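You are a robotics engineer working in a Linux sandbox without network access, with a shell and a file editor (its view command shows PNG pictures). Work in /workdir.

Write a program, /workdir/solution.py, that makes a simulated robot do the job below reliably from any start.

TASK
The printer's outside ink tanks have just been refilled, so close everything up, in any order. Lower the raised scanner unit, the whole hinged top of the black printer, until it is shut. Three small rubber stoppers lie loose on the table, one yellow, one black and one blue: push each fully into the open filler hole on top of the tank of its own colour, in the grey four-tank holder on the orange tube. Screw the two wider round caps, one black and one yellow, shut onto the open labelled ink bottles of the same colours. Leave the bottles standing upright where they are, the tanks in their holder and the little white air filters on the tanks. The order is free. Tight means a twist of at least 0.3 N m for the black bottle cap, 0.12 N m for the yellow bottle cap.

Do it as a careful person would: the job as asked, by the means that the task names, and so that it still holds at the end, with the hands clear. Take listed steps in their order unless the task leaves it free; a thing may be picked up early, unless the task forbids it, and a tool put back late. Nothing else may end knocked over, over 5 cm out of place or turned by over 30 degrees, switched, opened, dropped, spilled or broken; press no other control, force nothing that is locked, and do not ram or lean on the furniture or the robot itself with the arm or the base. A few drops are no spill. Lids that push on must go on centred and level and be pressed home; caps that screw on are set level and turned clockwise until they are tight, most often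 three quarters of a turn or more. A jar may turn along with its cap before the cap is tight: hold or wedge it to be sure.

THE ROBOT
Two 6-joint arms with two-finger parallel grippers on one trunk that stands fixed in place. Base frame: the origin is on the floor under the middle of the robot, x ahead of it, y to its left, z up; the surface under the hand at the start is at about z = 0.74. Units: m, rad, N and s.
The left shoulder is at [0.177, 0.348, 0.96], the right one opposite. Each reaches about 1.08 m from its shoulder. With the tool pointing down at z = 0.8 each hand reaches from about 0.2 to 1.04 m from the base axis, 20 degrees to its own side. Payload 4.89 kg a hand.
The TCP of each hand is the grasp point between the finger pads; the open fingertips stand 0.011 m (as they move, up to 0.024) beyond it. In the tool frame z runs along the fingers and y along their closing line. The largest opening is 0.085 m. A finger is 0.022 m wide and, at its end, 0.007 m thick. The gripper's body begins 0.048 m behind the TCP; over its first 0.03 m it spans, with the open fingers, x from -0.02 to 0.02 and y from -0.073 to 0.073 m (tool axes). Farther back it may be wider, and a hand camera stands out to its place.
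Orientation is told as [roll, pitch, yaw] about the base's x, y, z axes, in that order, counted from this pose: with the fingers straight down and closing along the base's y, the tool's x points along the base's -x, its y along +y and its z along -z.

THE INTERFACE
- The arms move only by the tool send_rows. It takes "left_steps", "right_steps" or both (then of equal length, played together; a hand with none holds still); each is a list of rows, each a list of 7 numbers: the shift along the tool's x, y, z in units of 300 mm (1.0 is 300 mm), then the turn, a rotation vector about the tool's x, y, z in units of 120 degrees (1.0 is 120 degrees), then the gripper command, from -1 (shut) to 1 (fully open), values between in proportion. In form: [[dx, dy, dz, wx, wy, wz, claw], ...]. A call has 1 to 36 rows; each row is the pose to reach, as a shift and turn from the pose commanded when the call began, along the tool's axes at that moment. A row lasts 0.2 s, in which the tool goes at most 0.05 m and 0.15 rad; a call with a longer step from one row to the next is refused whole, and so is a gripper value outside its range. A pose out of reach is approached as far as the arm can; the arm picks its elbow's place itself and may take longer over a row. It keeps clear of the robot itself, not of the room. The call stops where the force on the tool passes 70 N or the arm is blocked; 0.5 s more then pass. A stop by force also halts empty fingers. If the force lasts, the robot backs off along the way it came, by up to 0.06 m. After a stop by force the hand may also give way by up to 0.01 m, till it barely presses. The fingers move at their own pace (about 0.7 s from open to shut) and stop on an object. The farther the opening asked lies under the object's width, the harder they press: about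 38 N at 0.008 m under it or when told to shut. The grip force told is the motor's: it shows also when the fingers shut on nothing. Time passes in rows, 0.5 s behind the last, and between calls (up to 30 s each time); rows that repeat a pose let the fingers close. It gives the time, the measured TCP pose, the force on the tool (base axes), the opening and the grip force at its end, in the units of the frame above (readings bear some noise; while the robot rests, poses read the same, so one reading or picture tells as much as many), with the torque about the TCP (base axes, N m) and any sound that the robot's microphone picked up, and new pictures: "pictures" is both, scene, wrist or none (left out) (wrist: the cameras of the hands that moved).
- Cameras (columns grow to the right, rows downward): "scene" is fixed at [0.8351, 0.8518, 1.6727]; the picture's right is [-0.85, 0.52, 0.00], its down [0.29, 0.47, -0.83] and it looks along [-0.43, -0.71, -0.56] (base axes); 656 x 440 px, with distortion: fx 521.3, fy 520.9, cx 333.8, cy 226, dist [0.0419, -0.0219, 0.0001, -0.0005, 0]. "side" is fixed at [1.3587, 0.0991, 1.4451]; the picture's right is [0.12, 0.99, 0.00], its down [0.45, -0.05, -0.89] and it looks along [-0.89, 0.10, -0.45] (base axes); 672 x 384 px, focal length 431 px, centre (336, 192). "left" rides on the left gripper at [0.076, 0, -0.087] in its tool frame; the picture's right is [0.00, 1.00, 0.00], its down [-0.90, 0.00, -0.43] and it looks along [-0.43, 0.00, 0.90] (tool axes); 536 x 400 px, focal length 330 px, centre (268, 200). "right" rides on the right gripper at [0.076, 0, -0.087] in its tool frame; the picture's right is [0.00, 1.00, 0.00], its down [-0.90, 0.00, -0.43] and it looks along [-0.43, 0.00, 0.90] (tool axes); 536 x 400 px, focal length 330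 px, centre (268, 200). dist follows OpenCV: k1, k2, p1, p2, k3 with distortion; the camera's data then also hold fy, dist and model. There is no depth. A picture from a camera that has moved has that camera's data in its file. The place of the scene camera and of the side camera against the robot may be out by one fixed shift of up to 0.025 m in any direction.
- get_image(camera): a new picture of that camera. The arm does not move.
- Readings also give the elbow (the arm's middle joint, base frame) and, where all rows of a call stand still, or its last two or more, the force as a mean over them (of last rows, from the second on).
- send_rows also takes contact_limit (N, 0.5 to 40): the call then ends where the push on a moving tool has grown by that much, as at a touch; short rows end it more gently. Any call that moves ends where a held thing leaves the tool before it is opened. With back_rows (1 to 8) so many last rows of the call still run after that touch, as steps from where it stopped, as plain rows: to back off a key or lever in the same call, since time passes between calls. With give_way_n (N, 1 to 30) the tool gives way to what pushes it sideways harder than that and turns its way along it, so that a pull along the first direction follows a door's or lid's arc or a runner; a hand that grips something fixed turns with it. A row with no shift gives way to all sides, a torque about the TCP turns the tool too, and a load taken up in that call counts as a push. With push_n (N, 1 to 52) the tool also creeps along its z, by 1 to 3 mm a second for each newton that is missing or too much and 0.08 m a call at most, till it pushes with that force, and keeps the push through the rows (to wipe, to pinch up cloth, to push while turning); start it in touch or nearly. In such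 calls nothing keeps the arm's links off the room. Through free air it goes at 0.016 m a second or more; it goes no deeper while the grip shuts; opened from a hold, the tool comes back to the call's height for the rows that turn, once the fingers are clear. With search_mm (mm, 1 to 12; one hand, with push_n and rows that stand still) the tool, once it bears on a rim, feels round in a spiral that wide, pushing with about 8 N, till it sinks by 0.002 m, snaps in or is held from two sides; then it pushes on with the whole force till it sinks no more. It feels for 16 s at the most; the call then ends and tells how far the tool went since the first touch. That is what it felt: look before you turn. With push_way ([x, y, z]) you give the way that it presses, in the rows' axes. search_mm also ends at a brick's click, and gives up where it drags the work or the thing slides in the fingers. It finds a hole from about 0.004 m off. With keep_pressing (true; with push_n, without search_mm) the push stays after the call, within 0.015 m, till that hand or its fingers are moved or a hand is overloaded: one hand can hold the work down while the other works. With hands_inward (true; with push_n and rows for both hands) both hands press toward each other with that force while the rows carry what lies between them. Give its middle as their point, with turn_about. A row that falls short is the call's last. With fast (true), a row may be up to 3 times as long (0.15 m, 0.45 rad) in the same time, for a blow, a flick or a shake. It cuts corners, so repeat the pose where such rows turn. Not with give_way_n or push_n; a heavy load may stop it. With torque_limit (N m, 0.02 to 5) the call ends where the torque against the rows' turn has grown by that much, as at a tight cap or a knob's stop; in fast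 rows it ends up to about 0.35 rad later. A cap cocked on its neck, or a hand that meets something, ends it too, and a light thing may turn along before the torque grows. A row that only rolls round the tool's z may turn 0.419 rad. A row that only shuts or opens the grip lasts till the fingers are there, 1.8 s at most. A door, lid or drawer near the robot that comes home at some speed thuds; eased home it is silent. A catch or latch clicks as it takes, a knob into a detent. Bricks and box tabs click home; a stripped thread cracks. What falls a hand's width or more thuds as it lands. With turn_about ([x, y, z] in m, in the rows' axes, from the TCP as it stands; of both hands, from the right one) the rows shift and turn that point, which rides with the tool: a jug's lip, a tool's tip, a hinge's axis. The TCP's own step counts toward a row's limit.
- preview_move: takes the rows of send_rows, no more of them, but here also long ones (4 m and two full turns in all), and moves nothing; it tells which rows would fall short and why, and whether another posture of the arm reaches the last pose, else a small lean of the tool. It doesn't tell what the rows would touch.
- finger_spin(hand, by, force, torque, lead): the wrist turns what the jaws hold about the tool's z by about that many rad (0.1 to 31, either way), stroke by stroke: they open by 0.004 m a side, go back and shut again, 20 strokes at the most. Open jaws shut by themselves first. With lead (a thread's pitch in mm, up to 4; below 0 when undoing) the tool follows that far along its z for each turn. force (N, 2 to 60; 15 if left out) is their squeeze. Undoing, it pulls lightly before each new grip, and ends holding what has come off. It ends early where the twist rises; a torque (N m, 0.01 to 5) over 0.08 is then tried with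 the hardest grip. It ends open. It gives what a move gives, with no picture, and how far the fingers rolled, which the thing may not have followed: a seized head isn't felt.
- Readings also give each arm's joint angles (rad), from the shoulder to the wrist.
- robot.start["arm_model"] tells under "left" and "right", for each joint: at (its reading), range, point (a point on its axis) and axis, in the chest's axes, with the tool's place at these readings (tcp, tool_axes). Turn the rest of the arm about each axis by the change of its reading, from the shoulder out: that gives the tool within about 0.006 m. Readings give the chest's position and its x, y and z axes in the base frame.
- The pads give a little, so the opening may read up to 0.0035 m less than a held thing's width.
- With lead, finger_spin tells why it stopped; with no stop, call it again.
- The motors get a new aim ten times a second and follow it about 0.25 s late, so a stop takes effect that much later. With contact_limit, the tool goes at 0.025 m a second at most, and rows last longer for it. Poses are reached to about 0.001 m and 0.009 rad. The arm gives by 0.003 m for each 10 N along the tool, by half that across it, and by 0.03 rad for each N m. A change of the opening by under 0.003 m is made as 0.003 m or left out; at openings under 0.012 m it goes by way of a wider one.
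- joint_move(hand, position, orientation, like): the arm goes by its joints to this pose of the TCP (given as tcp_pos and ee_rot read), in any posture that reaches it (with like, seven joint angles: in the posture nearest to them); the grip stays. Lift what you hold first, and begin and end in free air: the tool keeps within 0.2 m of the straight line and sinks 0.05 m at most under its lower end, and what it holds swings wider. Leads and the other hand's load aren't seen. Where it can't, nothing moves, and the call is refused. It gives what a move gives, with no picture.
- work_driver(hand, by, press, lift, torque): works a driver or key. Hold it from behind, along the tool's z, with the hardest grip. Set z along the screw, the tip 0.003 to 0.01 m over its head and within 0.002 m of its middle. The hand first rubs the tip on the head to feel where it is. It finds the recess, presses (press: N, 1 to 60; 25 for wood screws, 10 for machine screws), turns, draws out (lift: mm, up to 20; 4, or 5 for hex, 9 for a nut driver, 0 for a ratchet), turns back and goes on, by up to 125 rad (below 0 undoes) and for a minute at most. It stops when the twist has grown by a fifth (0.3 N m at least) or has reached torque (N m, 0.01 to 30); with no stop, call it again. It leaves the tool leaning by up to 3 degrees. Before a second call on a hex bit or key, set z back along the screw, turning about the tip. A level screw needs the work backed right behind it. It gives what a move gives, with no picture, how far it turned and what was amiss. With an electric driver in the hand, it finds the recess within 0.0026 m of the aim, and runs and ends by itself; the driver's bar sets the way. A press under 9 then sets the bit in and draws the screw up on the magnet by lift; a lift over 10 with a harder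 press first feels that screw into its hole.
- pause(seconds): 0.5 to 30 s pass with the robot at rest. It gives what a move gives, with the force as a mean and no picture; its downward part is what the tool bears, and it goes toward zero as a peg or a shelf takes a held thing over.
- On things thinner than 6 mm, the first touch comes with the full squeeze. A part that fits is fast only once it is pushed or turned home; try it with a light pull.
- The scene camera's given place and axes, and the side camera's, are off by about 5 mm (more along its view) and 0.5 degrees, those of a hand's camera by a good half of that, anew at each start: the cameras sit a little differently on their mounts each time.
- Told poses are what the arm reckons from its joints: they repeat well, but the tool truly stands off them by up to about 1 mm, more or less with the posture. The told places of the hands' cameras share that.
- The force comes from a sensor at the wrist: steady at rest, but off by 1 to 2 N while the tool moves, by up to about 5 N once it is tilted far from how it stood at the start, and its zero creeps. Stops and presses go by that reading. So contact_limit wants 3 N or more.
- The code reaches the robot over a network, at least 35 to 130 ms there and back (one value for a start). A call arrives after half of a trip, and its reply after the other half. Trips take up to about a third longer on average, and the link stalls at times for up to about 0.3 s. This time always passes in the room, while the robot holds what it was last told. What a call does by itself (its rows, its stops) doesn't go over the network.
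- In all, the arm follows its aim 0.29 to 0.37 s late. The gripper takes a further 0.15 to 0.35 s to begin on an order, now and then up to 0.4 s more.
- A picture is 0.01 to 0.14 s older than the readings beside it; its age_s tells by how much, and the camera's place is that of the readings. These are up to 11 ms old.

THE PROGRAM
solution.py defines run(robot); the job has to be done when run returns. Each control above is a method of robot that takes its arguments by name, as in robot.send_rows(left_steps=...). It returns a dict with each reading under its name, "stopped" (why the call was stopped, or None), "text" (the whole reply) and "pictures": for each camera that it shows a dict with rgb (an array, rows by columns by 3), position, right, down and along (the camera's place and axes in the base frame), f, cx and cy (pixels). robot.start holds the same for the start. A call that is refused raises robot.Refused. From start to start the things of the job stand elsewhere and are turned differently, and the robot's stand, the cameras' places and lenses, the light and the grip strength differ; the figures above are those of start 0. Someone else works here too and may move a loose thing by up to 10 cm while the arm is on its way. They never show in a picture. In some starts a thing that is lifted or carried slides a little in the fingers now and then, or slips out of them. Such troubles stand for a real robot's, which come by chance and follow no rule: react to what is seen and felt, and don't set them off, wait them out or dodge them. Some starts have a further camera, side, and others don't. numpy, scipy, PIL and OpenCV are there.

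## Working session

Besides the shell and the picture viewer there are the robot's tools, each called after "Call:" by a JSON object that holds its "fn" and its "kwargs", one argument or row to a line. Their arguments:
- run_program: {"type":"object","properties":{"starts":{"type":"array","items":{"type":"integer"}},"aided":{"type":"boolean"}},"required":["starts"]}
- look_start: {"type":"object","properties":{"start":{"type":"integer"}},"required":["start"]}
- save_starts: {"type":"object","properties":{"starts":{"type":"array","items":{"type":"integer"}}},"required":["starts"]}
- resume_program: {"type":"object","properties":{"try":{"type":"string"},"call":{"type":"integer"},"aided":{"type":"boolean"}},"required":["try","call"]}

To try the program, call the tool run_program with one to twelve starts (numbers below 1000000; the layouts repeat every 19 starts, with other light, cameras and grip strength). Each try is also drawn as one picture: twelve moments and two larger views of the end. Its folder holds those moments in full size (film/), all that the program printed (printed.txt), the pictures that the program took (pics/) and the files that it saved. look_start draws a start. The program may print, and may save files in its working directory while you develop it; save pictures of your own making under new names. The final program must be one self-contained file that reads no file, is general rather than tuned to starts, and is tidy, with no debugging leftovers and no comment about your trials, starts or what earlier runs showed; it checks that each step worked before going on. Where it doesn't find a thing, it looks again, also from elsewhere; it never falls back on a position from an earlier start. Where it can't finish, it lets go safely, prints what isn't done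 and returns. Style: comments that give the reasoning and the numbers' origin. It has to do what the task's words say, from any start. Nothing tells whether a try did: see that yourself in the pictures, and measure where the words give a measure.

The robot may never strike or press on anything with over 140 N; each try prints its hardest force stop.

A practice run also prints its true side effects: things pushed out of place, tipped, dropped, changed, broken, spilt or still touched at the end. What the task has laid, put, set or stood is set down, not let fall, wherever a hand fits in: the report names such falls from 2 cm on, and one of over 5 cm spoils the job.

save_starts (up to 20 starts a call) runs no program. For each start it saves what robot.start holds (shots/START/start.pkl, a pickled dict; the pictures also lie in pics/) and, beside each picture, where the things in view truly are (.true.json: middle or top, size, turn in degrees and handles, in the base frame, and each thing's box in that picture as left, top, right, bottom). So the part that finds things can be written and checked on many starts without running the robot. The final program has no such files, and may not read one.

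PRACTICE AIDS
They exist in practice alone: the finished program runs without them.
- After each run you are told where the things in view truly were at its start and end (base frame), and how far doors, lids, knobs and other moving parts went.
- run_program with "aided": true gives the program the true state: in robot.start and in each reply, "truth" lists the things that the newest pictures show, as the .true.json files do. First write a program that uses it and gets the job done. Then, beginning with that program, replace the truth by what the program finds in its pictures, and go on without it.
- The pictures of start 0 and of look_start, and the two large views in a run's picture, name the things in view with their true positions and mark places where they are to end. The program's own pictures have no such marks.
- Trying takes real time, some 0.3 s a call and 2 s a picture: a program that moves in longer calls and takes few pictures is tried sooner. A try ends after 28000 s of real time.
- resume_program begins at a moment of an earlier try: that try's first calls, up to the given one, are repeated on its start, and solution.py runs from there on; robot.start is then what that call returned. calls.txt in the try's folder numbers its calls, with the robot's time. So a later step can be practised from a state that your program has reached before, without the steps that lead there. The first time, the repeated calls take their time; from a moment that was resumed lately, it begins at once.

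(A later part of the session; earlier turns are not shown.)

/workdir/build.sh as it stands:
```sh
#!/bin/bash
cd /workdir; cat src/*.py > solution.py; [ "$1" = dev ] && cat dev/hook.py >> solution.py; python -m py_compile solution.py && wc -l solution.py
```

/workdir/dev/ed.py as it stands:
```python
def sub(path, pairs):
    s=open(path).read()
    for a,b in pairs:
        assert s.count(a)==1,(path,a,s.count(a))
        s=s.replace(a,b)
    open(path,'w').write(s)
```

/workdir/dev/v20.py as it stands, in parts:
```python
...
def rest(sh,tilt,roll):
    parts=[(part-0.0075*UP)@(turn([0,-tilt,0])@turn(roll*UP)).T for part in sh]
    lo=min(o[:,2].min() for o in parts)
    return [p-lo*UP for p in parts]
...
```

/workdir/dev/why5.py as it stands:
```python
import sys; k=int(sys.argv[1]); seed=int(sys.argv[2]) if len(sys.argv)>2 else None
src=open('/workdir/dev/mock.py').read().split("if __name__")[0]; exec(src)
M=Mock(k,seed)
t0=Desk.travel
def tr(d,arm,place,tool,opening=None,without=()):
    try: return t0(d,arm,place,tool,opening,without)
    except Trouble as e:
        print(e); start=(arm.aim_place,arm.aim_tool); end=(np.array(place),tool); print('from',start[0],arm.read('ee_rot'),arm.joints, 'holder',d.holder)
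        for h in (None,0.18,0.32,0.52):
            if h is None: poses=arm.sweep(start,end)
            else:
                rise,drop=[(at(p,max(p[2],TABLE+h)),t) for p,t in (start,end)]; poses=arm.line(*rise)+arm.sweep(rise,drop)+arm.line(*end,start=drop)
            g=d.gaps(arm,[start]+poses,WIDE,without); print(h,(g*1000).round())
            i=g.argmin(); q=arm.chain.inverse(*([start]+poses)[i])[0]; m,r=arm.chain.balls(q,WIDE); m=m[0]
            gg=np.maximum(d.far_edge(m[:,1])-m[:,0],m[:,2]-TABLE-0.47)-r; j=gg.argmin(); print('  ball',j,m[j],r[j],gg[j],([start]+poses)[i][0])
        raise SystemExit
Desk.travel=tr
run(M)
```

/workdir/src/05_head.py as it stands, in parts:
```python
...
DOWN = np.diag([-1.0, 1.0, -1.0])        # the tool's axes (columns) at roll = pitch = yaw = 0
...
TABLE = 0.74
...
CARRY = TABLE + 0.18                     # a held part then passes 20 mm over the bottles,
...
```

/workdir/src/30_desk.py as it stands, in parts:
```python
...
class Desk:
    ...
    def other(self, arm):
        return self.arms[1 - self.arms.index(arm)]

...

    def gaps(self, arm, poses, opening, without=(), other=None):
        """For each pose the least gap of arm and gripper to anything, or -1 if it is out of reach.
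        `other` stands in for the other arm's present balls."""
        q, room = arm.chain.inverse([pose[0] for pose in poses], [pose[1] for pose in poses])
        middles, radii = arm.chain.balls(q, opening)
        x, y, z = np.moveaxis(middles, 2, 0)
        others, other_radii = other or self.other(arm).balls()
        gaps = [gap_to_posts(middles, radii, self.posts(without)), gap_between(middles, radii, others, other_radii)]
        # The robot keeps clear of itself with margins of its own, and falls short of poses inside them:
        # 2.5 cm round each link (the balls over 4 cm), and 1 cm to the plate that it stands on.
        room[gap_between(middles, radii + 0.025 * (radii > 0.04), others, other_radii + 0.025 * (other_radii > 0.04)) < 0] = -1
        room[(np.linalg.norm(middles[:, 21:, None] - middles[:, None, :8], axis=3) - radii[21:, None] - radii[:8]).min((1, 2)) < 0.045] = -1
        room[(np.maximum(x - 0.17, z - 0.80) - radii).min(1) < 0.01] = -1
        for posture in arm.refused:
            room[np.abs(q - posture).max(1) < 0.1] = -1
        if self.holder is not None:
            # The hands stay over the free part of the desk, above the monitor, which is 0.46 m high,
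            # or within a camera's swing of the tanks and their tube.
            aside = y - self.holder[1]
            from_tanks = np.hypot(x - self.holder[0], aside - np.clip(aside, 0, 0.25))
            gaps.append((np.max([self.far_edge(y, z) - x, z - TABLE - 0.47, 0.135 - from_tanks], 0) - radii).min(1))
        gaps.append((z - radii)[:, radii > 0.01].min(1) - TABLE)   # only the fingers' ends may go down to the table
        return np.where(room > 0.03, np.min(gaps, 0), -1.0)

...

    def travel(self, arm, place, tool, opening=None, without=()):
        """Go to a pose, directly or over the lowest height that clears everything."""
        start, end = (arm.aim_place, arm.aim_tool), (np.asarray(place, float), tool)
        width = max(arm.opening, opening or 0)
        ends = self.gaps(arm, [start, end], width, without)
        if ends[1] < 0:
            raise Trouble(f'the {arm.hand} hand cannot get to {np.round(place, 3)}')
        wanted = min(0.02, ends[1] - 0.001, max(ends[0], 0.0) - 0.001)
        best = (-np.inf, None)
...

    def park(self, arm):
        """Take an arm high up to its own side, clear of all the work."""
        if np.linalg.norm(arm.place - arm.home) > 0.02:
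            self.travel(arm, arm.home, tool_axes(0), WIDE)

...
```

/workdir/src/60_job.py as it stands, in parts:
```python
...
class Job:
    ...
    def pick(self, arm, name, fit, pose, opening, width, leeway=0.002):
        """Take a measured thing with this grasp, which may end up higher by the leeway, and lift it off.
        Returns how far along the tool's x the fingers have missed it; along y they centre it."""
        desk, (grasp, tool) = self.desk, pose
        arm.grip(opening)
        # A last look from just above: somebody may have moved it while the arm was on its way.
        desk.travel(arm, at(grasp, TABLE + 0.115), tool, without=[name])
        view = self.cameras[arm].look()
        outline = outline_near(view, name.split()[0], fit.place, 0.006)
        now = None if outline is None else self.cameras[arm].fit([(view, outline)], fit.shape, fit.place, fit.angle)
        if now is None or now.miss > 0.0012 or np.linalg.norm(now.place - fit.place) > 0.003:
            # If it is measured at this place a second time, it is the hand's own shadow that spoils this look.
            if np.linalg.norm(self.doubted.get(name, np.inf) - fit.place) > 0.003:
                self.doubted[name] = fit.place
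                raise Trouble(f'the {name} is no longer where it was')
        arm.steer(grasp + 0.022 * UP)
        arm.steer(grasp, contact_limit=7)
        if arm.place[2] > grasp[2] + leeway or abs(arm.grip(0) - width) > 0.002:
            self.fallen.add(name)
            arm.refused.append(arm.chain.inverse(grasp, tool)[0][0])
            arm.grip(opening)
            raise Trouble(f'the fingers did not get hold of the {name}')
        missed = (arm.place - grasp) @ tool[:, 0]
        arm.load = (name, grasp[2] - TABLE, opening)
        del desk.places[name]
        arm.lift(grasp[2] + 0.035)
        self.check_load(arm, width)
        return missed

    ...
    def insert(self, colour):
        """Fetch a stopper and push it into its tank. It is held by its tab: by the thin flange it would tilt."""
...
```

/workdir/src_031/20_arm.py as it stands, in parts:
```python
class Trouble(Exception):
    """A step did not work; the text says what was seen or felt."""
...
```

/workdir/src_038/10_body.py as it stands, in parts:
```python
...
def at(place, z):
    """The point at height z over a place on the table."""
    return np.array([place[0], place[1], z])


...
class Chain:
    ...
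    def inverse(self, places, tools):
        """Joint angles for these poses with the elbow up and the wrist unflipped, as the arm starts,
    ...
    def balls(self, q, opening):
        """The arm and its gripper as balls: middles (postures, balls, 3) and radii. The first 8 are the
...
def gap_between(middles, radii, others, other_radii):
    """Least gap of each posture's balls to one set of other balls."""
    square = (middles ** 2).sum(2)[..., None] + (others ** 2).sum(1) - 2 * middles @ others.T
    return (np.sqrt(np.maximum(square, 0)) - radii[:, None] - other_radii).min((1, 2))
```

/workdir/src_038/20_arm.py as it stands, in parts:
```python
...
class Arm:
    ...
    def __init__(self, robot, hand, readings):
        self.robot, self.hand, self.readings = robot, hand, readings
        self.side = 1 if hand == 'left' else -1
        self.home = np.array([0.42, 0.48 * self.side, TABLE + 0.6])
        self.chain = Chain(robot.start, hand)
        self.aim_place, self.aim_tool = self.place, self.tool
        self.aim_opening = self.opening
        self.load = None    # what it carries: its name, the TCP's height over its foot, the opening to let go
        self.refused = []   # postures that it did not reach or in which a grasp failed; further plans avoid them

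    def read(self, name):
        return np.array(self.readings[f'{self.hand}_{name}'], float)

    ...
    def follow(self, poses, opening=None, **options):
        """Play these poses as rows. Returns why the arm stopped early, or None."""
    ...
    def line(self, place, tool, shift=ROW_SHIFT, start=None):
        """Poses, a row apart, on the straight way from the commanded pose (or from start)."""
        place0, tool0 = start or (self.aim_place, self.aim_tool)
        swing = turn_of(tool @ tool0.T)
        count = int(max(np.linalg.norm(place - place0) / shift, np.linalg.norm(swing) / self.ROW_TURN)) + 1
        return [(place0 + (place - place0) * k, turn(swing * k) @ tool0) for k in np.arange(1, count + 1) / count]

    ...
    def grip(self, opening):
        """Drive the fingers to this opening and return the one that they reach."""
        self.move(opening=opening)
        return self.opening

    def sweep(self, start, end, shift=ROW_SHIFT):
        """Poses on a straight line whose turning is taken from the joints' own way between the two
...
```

```bash
cd /workdir && cat >> dev/why5.py <<'E'
E
python - <<'E'
import sys; sys.argv=['x','17','217']
s=open('/workdir/dev/why5.py').read().replace("raise SystemExit","""
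        print(Rotation.from_matrix(tool@DOWN).as_euler('xyz'),arm.opening,opening)
        for z in np.arange(0.76,0.93,0.01):
            q,room=arm.chain.inverse(at(place,z),tool); m,r=arm.chain.balls(q,arm.opening); o,orr=d.other(arm).balls()
            print(round(z,2),d.gaps(arm,[(at(place,z),tool)],arm.opening,without),room,gap_between(m,r+0.025*(r>0.04),o,orr+0.025*(orr>0.04)))
        raise SystemExit""")
exec(s)
E
```

```text
the left hand cannot get to [ 0.309 -0.266  0.855]
from [ 0.405 -0.262  0.96 ] [ 0.     -0.      0.9974] [0.926  0.6883 1.1039 1.7922 1.5707 1.9237] holder [0.53 0.02]
None [   87.    75.    63.    53.    45.    42.    45.    45.    34.    28. -1000.]
  ball 21 [ 0.3856 -0.1052  1.0971] 0.045 0.16941907773853643 [ 0.3092 -0.2665  0.855 ]
0.18 [   87.    87.    81.    76.    72.    69.    69.    63.    53.    43.    36.    32.    28. -1000.]
  ball 21 [ 0.3856 -0.1052  1.0971] 0.045 0.16941907773853643 [ 0.3092 -0.2665  0.855 ]
0.32 [   87.    92.    92.    92.   100.   108.   115.   111.    97.    85.    75.    65.    57.    51.    47.    40.    33.    30. -1000.]
  ball 21 [ 0.3856 -0.1052  1.0971] 0.045 0.16941907773853643 [ 0.3092 -0.2665  0.855 ]
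0.52 [   87.    92.    92.    92.   118.    98. -1000. -1000. -1000. -1000. -1000. -1000. -1000. -1000. -1000. -1000. -1000. -1000.    80.    71.    65.    59.    51.    46.    40.    33.    30. -1000.]
  ball 43 [ 0.4572 -0.2833  1.2559] 0.012 0.13084164470262366 [ 0.405  -0.262   1.2171]
[ 0.      0.     -0.2618] 0.036 None
0.76 [0.021] [1.0093] [0.0185]
0.77 [0.0211] [1.0093] [0.0177]
0.78 [0.0226] [1.0093] [0.0176]
0.79 [0.0265] [1.0093] [0.018]
0.8 [0.0321] [1.0093] [0.0162]
0.81 [0.0365] [1.0093] [0.0115]
0.82 [0.0325] [1.0093] [0.0075]
0.83 [0.0292] [1.0093] [0.0042]
0.84 [0.0268] [1.0093] [0.0018]
0.85 [0.0253] [1.0093] [0.0003]
0.86 [-1.] [1.0093] [-0.0002]
0.87 [0.0252] [1.0093] [0.0002]
0.88 [0.0265] [1.0093] [0.0015]
0.89 [0.0287] [1.0093] [0.0037]
0.9 [0.0318] [1.0093] [0.0068]
0.91 [0.0324] [1.0093] [0.0074]
0.92 [0.0319] [1.0093] [0.0069]
0.93 [0.0324] [1.0093] [0.0074]
```

```bash
cd /workdir && python - <<'E'
import sys; sys.path.insert(0,'dev')
from ed import sub
sub('src/60_job.py',[
("""        arm.grip(opening)
        # A last look from just above: somebody may have moved it while the arm was on its way.
        desk.travel(arm, at(grasp, TABLE + 0.115), tool, without=[name])""",
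"""        # A last look from just above: somebody may have moved it while the arm was on its way.
        desk.travel(arm, at(grasp, TABLE + 0.115), tool, opening, [name])""")])
s=open('src/30_desk.py').read()
a=s.index("    def travel(self"); b=s.index("    def park(self")
s=s[:a]+'''    def way(self, arm, end, opening, without):
        """Poses that lead to a pose, directly or over the lowest height that clears everything; None if there are none."""
        start = arm.aim_place, arm.aim_tool
        ends = self.gaps(arm, [start, end], opening, without, choosing=False)
        if ends[1] < 0:
            return None
        wanted = min(0.02, ends[1] - 0.001, max(ends[0], 0.0) - 0.001)
        best = (-np.inf, None)
        shift = arm.ROW_SHIFT / 2 if arm.load else arm.ROW_SHIFT   # so that a part that slips is not thrown
        # A load hangs up to 1 cm past the fingertips, so from or to a tight corner it goes over everything.
        low = () if arm.load and wanted < 0.02 else (None, 0.1, 0.14)
        for height in (*low, CARRY - TABLE, 0.24, 0.32, 0.42, 0.52):
            if height is None:
                poses = arm.sweep(start, end, shift)
            else:
                rise, drop = [(at(p, max(p[2], TABLE + height)), t) for p, t in (start, end)]
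                poses = arm.line(*rise) + arm.sweep(rise, drop, shift) + arm.line(*end, start=drop)
            halves = [((a[0] + b[0]) / 2, b[1]) for a, b in zip(poses, poses[1:])]
            gap = self.gaps(arm, poses + halves, opening, without, choosing=False).min()
            if gap > best[0]:
                best = (gap, poses)
            if gap >= wanted:
                break
        return best[1] if best[0] >= min(wanted, 0.004) else None

    def travel(self, arm, place, tool, opening=None, without=()):
        """Go to a pose by a free way."""
        place = np.asarray(place, float)
        poses = self.way(arm, (place, tool), max(arm.opening, opening or 0), without)
        # The last pose is held for a row, so that a picture taken next finds the arm at rest.
        stopped = arm.follow(poses + poses[-1:], opening) if poses else 'there is no free way'
        if stopped or np.linalg.norm(arm.place - place) > 0.015:
            if 'held thing' not in (stopped or ''):
                arm.refused.append(arm.chain.inverse(place, tool)[0][0])
            raise Trouble(f'the {arm.hand} hand did not get to {np.round(place, 3)}: {stopped}')

'''+s[b:]
open('src/30_desk.py','w').write(s)
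sub('src/30_desk.py',[
("""    def gaps(self, arm, poses, opening, without=(), other=None):
        \"\"\"For each pose the least gap of arm and gripper to anything, or -1 if it is out of reach.
        `other` stands in for the other arm's present balls.\"\"\"""",
"""    def gaps(self, arm, poses, opening, without=(), other=None, choosing=True):
        \"\"\"For each pose the least gap of arm and gripper to anything, or -1 if it is out of reach or, when
        choosing among poses, has failed before. `other` stands in for the other arm's present balls.\"\"\""""),
("for posture in arm.refused:","for posture in arm.refused if choosing else ():")])
sub('src/20_arm.py',[("# postures that it did not reach or in which a grasp failed; further plans avoid them","# postures that it did not reach, or in which a grasp failed")])
E
./build.sh; bash mock.sh | grep -v " ok "; for s in 2 3 4; do bash mock.sh $s | grep -v " ok "; done
```

```text
1463 solution.py
17: t 461 pics 67 cpu 4 ['the black cap: the left hand did not get to [ 0.309 -0.266  0.855]: there is no free way', 'All done.'] []
10: t 465 pics 63 cpu 4 ['the yellow cap: the right hand did not get to [0.246 0.156 0.9  ]: there is no free way', 'All done.'] []
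15: t 513 pics 75 cpu 4 ['the black stopper: the left hand did not get to [ 0.58 -0.08  0.94]: there is no free way', 'All done.'] []
3: t 468 pics 67 cpu 5 ['the black cap: the left hand did not get to [ 0.242 -0.187  0.855]: there is no free way', 'All done.'] []
```

```bash
cd /workdir && ./build.sh && grep -c "truth\|pickle\|open(" solution.py
```

```text
1463 solution.py
0
```

Call:
{"fn": "run_program", "kwargs": {
  "starts": [43,44,45,46,47,48]
}}

```text
start 43: the program ran to its end; ended at 675 s after 348 calls; force stops 0; side effects: none; picture: runs/040_start43/film.png
truly, at the start (base frame, m): scanner unit middle [1.004, 0.289, 0.987], turned to 31.3 degrees (shut 0.0, open 50.0); cyan tank stopper middle [0.38, 0.0, 0.748], turned -90.0 degrees; cyan ink tank middle [0.603, -0.002, 0.782], turned -90.0 degrees; yellow tank stopper middle [0.42, 0.07, 0.748], turned -90.0 degrees; yellow ink tank middle [0.558, 0.042, 0.782], turned -90.0 degrees; black tank stopper middle [0.44, -0.06, 0.748], turned -90.0 degrees; black ink tank middle [0.558, -0.002, 0.782], turned -90.0 degrees; black ink bottle middle [0.389, -0.305, 0.801], turned -85.0 degrees; yellow ink bottle middle [0.365, 0.293, 0.801], turned 162.0 degrees
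truly, at the end (base frame, m): scanner unit middle [0.969, 0.289, 0.91], turned to 0.2 degrees (shut 0.0, open 50.0); cyan tank stopper middle [0.604, -0.003, 0.825], turned -94.0 degrees; cyan ink tank middle [0.604, -0.003, 0.782], turned -90.0 degrees; yellow tank stopper middle [0.56, 0.041, 0.825], turned -95.0 degrees; yellow ink tank middle [0.56, 0.041, 0.782], turned -90.0 degrees; black tank stopper middle [0.56, -0.003, 0.825], turned -85.0 degrees; black ink tank middle [0.56, -0.003, 0.782], turned -90.0 degrees; black ink bottle middle [0.39, -0.305, 0.801], turned -86.0 degrees; yellow ink bottle middle [0.365, 0.293, 0.801], turned 163.0 degrees; spray bottle trigger middle [0.605, 0.637, 0.965], turned to -0.0 degrees (shut 0.0, open 20.0)
truly, parts that move: scanner unit turns from 0 (shut) to 50 (open) degrees: 31.3 at the start, 0.1 to 31.3 on the way, 0.2 at the end; spray bottle trigger turns from 0 (shut) to 20 (open) degrees: -0 at the start, -0 to -0 on the way, -0 at the end; computer power button slides from 0 (shut) to 2 (open) mm: -0 at the start, -0 to -0 on the way, -0 at the end; start key slides from 0 (shut) to 1 (open) mm: -0 at the start, -0 to -0 on the way, -0 at the end; stop key slides from 0 (shut) to 1 (open) mm: -0 at the start, -0 to -0 on the way, -0 at the end; scan key slides from 0 (shut) to 1 (open) mm: -0 at the start, -0 to -0 on the way, -0 at the end; document lid turns from 0 (shut) to 100 (open) degrees: -0 at the start, -0 to -0 on the way, -0 at the end; minus key slides from 0 (shut) to 1 (open) mm: -0 at the start, -0 to -0 on the way, -0 at the end
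the black stopper: the left hand did not get to [ 0.555 -0.006  0.895]: stopped in row 2 (left hand): the held thing left the tool; the commanded pose is now the measured one
All done.

start 44: the program ran to its end; ended at 555 s after 311 calls; force stops 0; side effects: none; picture: runs/040_start44/film.png
truly, at the start (base frame, m): scanner unit middle [1.004, 0.19, 0.987], turned to 31.3 degrees (shut 0.0, open 50.0); cyan tank stopper middle [0.38, -0.1, 0.748], turned -90.0 degrees; cyan ink tank middle [0.603, -0.102, 0.782], turned -90.0 degrees; yellow tank stopper middle [0.42, -0.03, 0.748], turned -90.0 degrees; yellow ink tank middle [0.558, -0.058, 0.782], turned -90.0 degrees; black tank stopper middle [0.44, -0.16, 0.748], turned -90.0 degrees; black ink tank middle [0.558, -0.102, 0.782], turned -90.0 degrees; black ink bottle middle [0.556, -0.377, 0.801], turned 2.0 degrees; yellow ink bottle middle [0.333, -0.047, 0.801], turned 146.0 degrees
truly, at the end (base frame, m): scanner unit middle [0.969, 0.19, 0.91], turned to 0.2 degrees (shut 0.0, open 50.0); cyan tank stopper middle [0.604, -0.102, 0.825], turned -95.0 degrees; cyan ink tank middle [0.604, -0.102, 0.782], turned -90.0 degrees; yellow tank stopper middle [0.559, -0.059, 0.825], turned -94.0 degrees; yellow ink tank middle [0.559, -0.059, 0.782], turned -90.0 degrees; black tank stopper middle [0.56, -0.103, 0.825], turned -85.0 degrees; black ink tank middle [0.56, -0.103, 0.782], turned -90.0 degrees; black ink bottle middle [0.555, -0.376, 0.801], turned 2.0 degrees; yellow ink bottle middle [0.332, -0.047, 0.801], turned 146.0 degrees; spray bottle trigger middle [0.605, 0.537, 0.965], turned to -0.0 degrees (shut 0.0, open 20.0)
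truly, parts that move: scanner unit turns from 0 (shut) to 50 (open) degrees: 31.3 at the start, 0.1 to 31.3 on the way, 0.2 at the end; spray bottle trigger turns from 0 (shut) to 20 (open) degrees: -0 at the start, -0 to -0 on the way, -0 at the end; computer power button slides from 0 (shut) to 2 (open) mm: -0 at the start, -0 to -0 on the way, -0 at the end; document lid turns from 0 (shut) to 100 (open) degrees: -0 at the start, -0 to -0 on the way, -0 at the end; minus key slides from 0 (shut) to 1 (open) mm: -0 at the start, -0 to -0 on the way, -0 at the end; copy key slides from 0 (shut) to 1 (open) mm: -0 at the start, -0 to -0 on the way, -0 at the end; plus key slides from 0 (shut) to 1 (open) mm: -0 at the start, -0 to -0 on the way, -0 at the end; test key slides from 0 (shut) to 1 (open) mm: -0 at the start, -0 to -0 on the way, -0 at the end
All done.

start 45: the program ran to its end; ended at 492 s after 265 calls; force stops 0; side effects: none; picture: runs/040_start45/film.png
truly, at the start (base frame, m): scanner unit middle [1.054, 0.29, 0.987], turned to 31.3 degrees (shut 0.0, open 50.0); cyan tank stopper middle [0.43, 0.0, 0.748], turned -90.0 degrees; cyan ink tank middle [0.653, -0.002, 0.782], turned -90.0 degrees; yellow tank stopper middle [0.47, 0.07, 0.748], turned -90.0 degrees; yellow ink tank middle [0.608, 0.042, 0.782], turned -90.0 degrees; black tank stopper middle [0.49, -0.06, 0.748], turned -90.0 degrees; black ink tank middle [0.608, -0.002, 0.782], turned -90.0 degrees; black ink bottle middle [0.458, -0.35, 0.801], turned 18.0 degrees; yellow ink bottle middle [0.515, 0.231, 0.801], turned 26.0 degrees
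truly, at the end (base frame, m): scanner unit middle [1.019, 0.29, 0.91], turned to 0.2 degrees (shut 0.0, open 50.0); cyan tank stopper middle [0.653, -0.004, 0.825], turned -95.0 degrees; cyan ink tank middle [0.653, -0.004, 0.782], turned -90.0 degrees; yellow tank stopper middle [0.609, 0.04, 0.825], turned -94.0 degrees; yellow ink tank middle [0.609, 0.04, 0.782], turned -90.0 degrees; black tank stopper middle [0.61, -0.003, 0.825], turned -85.0 degrees; black ink tank middle [0.61, -0.003, 0.782], turned -90.0 degrees; black ink bottle middle [0.458, -0.35, 0.801], turned 16.0 degrees; yellow ink bottle middle [0.516, 0.232, 0.801], turned 27.0 degrees
truly, parts that move: scanner unit turns from 0 (shut) to 50 (open) degrees: 31.3 at the start, 0.1 to 31.3 on the way, 0.2 at the end; computer power button slides from 0 (shut) to 2 (open) mm: -0 at the start, -0 to -0 on the way, -0 at the end; start key slides from 0 (shut) to 1 (open) mm: -0 at the start, -0 to -0 on the way, -0 at the end; stop key slides from 0 (shut) to 1 (open) mm: -0 at the start, -0 to -0 on the way, -0 at the end; scan key slides from 0 (shut) to 1 (open) mm: -0 at the start, -0 to -0 on the way, -0 at the end; document lid turns from 0 (shut) to 100 (open) degrees: -0 at the start, -0 to -0 on the way, -0 at the end; minus key slides from 0 (shut) to 1 (open) mm: -0 at the start, -0 to -0 on the way, -0 at the end; copy key slides from 0 (shut) to 1 (open) mm: -0 at the start, -0 to -0 on the way, -0 at the end
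All done.

start 46: the program ran to its end; ended at 659 s after 354 calls; force stops 0; side effects: none; picture: runs/040_start46/film.png
truly, at the start (base frame, m): scanner unit middle [0.954, 0.34, 0.987], turned to 31.3 degrees (shut 0.0, open 50.0); cyan tank stopper middle [0.33, 0.05, 0.748], turned -90.0 degrees; cyan ink tank middle [0.553, 0.048, 0.782], turned -90.0 degrees; yellow tank stopper middle [0.37, 0.12, 0.748], turned -90.0 degrees; yellow ink tank middle [0.508, 0.092, 0.782], turned -90.0 degrees; black tank stopper middle [0.39, -0.01, 0.748], turned -90.0 degrees; black ink tank middle [0.508, 0.048, 0.782], turned -90.0 degrees; black ink bottle middle [0.386, -0.195, 0.801], turned 66.0 degrees; yellow ink bottle middle [0.41, 0.056, 0.801], turned 116.0 degrees
truly, at the end (base frame, m): scanner unit middle [0.918, 0.34, 0.91], turned to 0.2 degrees (shut 0.0, open 50.0); cyan tank stopper middle [0.554, 0.048, 0.825], turned -95.0 degrees; cyan ink tank middle [0.554, 0.048, 0.782], turned -90.0 degrees; yellow tank stopper middle [0.509, 0.092, 0.825], turned -94.0 degrees; yellow ink tank middle [0.509, 0.092, 0.782], turned -90.0 degrees; black tank stopper middle [0.51, 0.048, 0.825], turned -85.0 degrees; black ink tank middle [0.51, 0.048, 0.782], turned -90.0 degrees; black ink bottle middle [0.387, -0.195, 0.801], turned 66.0 degrees; yellow ink bottle middle [0.41, 0.057, 0.801], turned 117.0 degrees
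truly, parts that move: scanner unit turns from 0 (shut) to 50 (open) degrees: 31.3 at the start, 0.1 to 31.3 on the way, 0.2 at the end; spray bottle trigger turns from 0 (shut) to 20 (open) degrees: -0 at the start, -0 to -0 on the way, -0 at the end; start key slides from 0 (shut) to 1 (open) mm: -0 at the start, -0 to -0 on the way, -0 at the end; mouse button slides from 0 (shut) to 1 (open) mm: -0 at the start, -0 to -0 on the way, -0 at the end; computer power button slides from 0 (shut) to 2 (open) mm: -0 at the start, -0 to -0 on the way, -0 at the end; stop key slides from 0 (shut) to 1 (open) mm: -0 at the start, -0 to -0 on the way, -0 at the end; document lid turns from 0 (shut) to 100 (open) degrees: -0 at the start, -0 to -0 on the way, -0 at the end; minus key slides from 0 (shut) to 1 (open) mm: -0 at the start, -0 to -0 on the way, -0 at the end
All done.

start 47: the program ran to its end; ended at 483 s after 271 calls; force stops 0; side effects: none; picture: runs/040_start47/film.png
truly, at the start (base frame, m): scanner unit middle [1.004, 0.19, 0.987], turned to 31.3 degrees (shut 0.0, open 50.0); cyan tank stopper middle [0.38, -0.1, 0.748], turned -90.0 degrees; cyan ink tank middle [0.603, -0.102, 0.782], turned -90.0 degrees; yellow tank stopper middle [0.42, -0.03, 0.748], turned -90.0 degrees; yellow ink tank middle [0.558, -0.058, 0.782], turned -90.0 degrees; black tank stopper middle [0.44, -0.16, 0.748], turned -90.0 degrees; black ink tank middle [0.558, -0.102, 0.782], turned -90.0 degrees; black ink bottle middle [0.429, -0.395, 0.801], turned 11.0 degrees; yellow ink bottle middle [0.539, 0.1, 0.801], turned 14.0 degrees; spray bottle trigger middle [0.605, 0.537, 0.965], turned to -0.0 degrees (shut 0.0, open 20.0)
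truly, at the end (base frame, m): scanner unit middle [0.969, 0.19, 0.91], turned to 0.2 degrees (shut 0.0, open 50.0); cyan tank stopper middle [0.602, -0.102, 0.825], turned -96.0 degrees; cyan ink tank middle [0.602, -0.102, 0.782], turned -91.0 degrees; yellow tank stopper middle [0.56, -0.057, 0.825], turned -96.0 degrees; yellow ink tank middle [0.56, -0.057, 0.782], turned -91.0 degrees; black tank stopper middle [0.558, -0.101, 0.825], turned -86.0 degrees; black ink tank middle [0.558, -0.101, 0.782], turned -92.0 degrees; black ink bottle middle [0.429, -0.394, 0.801], turned 13.0 degrees; yellow ink bottle middle [0.54, 0.102, 0.801], turned 15.0 degrees; spray bottle trigger middle [0.605, 0.537, 0.965], turned to -0.0 degrees (shut 0.0, open 20.0)
truly, parts that move: scanner unit turns from 0 (shut) to 50 (open) degrees: 31.3 at the start, 0.1 to 31.3 on the way, 0.2 at the end; spray bottle trigger turns from 0 (shut) to 20 (open) degrees: -0 at the start, -0 to -0 on the way, -0 at the end; computer power button slides from 0 (shut) to 2 (open) mm: -0 at the start, -0 to -0 on the way, -0 at the end; start key slides from 0 (shut) to 1 (open) mm: -0 at the start, -0 to -0 on the way, -0 at the end; stop key slides from 0 (shut) to 1 (open) mm: -0 at the start, -0 to -0 on the way, -0 at the end; document lid turns from 0 (shut) to 100 (open) degrees: -0 at the start, -0 to -0 on the way, -0 at the end; minus key slides from 0 (shut) to 1 (open) mm: -0 at the start, -0 to -0 on the way, -0 at the end; plus key slides from 0 (shut) to 1 (open) mm: -0 at the start, -0 to -0 on the way, -0 at the end
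All done.

start 48: the program ran to its end; ended at 479 s after 264 calls; force stops 0; side effects: none; picture: runs/040_start48/film.png
truly, at the start (base frame, m): scanner unit middle [0.954, 0.239, 0.987], turned to 31.3 degrees (shut 0.0, open 50.0); cyan tank stopper middle [0.33, -0.05, 0.748], turned -90.0 degrees; cyan ink tank middle [0.552, -0.052, 0.782], turned -90.0 degrees; yellow tank stopper middle [0.37, 0.02, 0.748], turned -90.0 degrees; yellow ink tank middle [0.508, -0.008, 0.782], turned -90.0 degrees; black tank stopper middle [0.39, -0.11, 0.748], turned -90.0 degrees; black ink tank middle [0.508, -0.052, 0.782], turned -90.0 degrees; black ink bottle middle [0.477, -0.268, 0.801], turned -46.0 degrees; yellow ink bottle middle [0.364, 0.244, 0.801], turned -104.0 degrees; spray bottle trigger middle [0.555, 0.587, 0.965], turned to -0.0 degrees (shut 0.0, open 20.0)
truly, at the end (base frame, m): scanner unit middle [0.919, 0.239, 0.91], turned to 0.2 degrees (shut 0.0, open 50.0); cyan tank stopper middle [0.554, -0.053, 0.825], turned -95.0 degrees; cyan ink tank middle [0.554, -0.053, 0.782], turned -90.0 degrees; yellow tank stopper middle [0.509, -0.009, 0.825], turned -94.0 degrees; yellow ink tank middle [0.509, -0.009, 0.782], turned -90.0 degrees; black tank stopper middle [0.509, -0.053, 0.825], turned -85.0 degrees; black ink tank middle [0.509, -0.053, 0.782], turned -90.0 degrees; black ink bottle middle [0.476, -0.268, 0.801], turned -46.0 degrees; yellow ink bottle middle [0.364, 0.245, 0.801], turned -104.0 degrees; spray bottle trigger middle [0.555, 0.587, 0.965], turned to -0.0 degrees (shut 0.0, open 20.0)
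truly, parts that move: scanner unit turns from 0 (shut) to 50 (open) degrees: 31.3 at the start, 0.1 to 31.3 on the way, 0.2 at the end; spray bottle trigger turns from 0 (shut) to 20 (open) degrees: -0 at the start, -0 to -0 on the way, -0 at the end; computer power button slides from 0 (shut) to 2 (open) mm: -0 at the start, -0 to -0 on the way, -0 at the end; start key slides from 0 (shut) to 1 (open) mm: -0 at the start, -0 to -0 on the way, -0 at the end; stop key slides from 0 (shut) to 1 (open) mm: -0 at the start, -0 to -0 on the way, -0 at the end; back key slides from 0 (shut) to 1 (open) mm: -0 at the start, -0 to -0 on the way, -0 at the end; control panel turns from 0 (shut) to 72 (open) degrees: 57 at the start, 56.9 to 57 on the way, 56.9 at the end; document lid turns from 0 (shut) to 100 (open) degrees: -0 at the start, -0 to -0 on the way, -0 at the end
All done.
```

View /workdir/runs/040_start43/film.png

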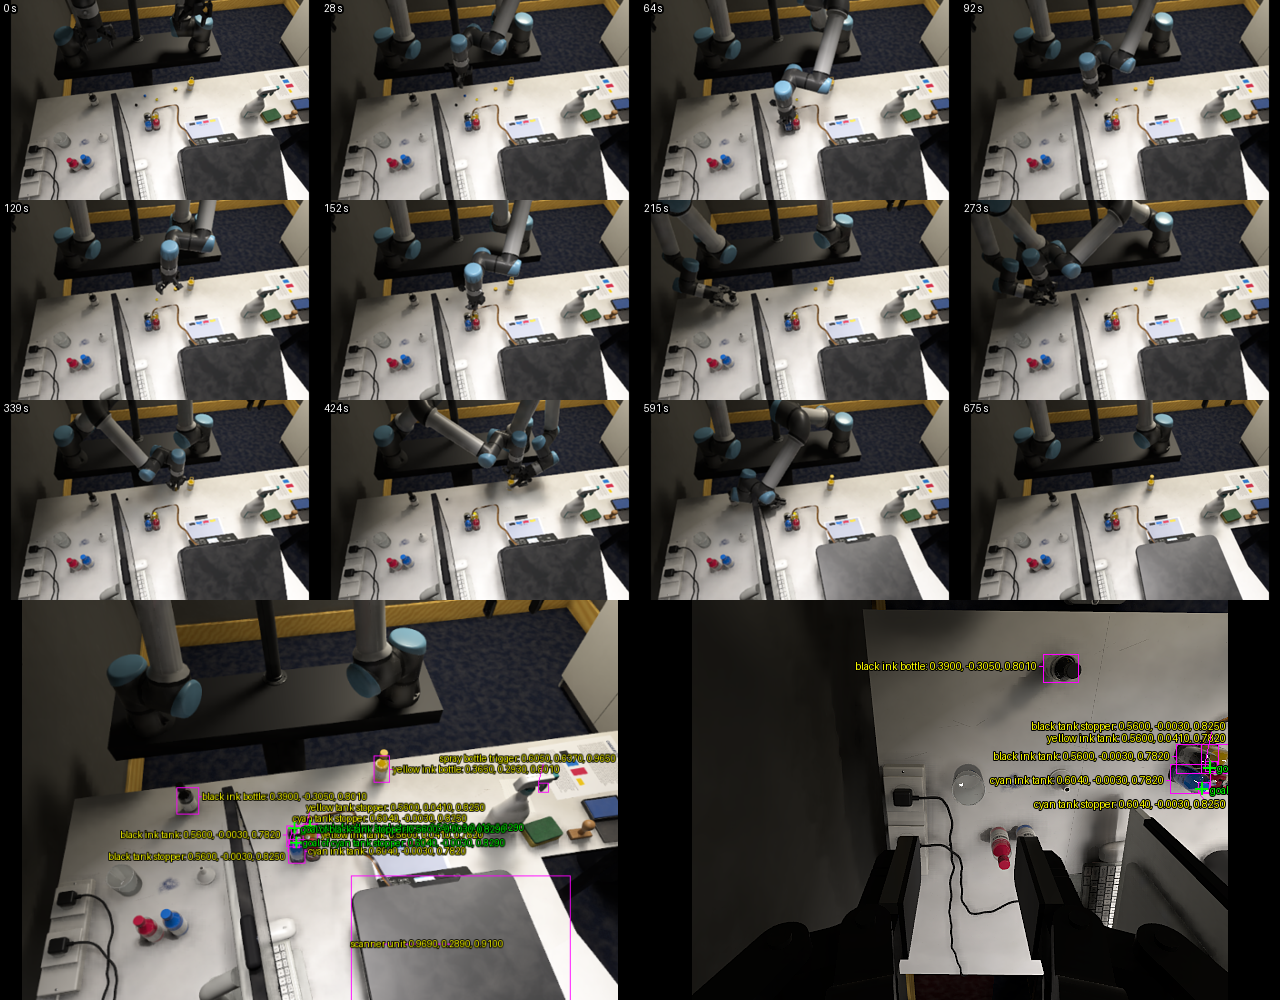

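```bash
cd /workdir; ls runs/040_start43 runs/040_start43/film; ls runs/040_start43/pics | tail -8; python -c "
from PIL import Image; import glob
for f in sorted(glob.glob('runs/040_start43/film/*'))[-3:]:
    try: print(f,Image.open(f).size)
    except Exception as e: print(f)"
```

```text
runs/040_start43:
calls.txt
film
film.png
pics
printed.txt
solution.py

runs/040_start43/film:
00_0s.png
01_28s.png
02_64s.png
03_92s.png
04_120s.png
05_152s.png
06_215s.png
07_273s.png
08_339s.png
09_424s.png
10_591s.png
11_675s.png
374_left.json
374_left.png
376_left.json
376_left.png
379_left.json
379_left.png
386_left.json
386_left.png
runs/040_start43/film/09_424s.png (640, 400)
runs/040_start43/film/10_591s.png (640, 400)
runs/040_start43/film/11_675s.png (640, 400)
```

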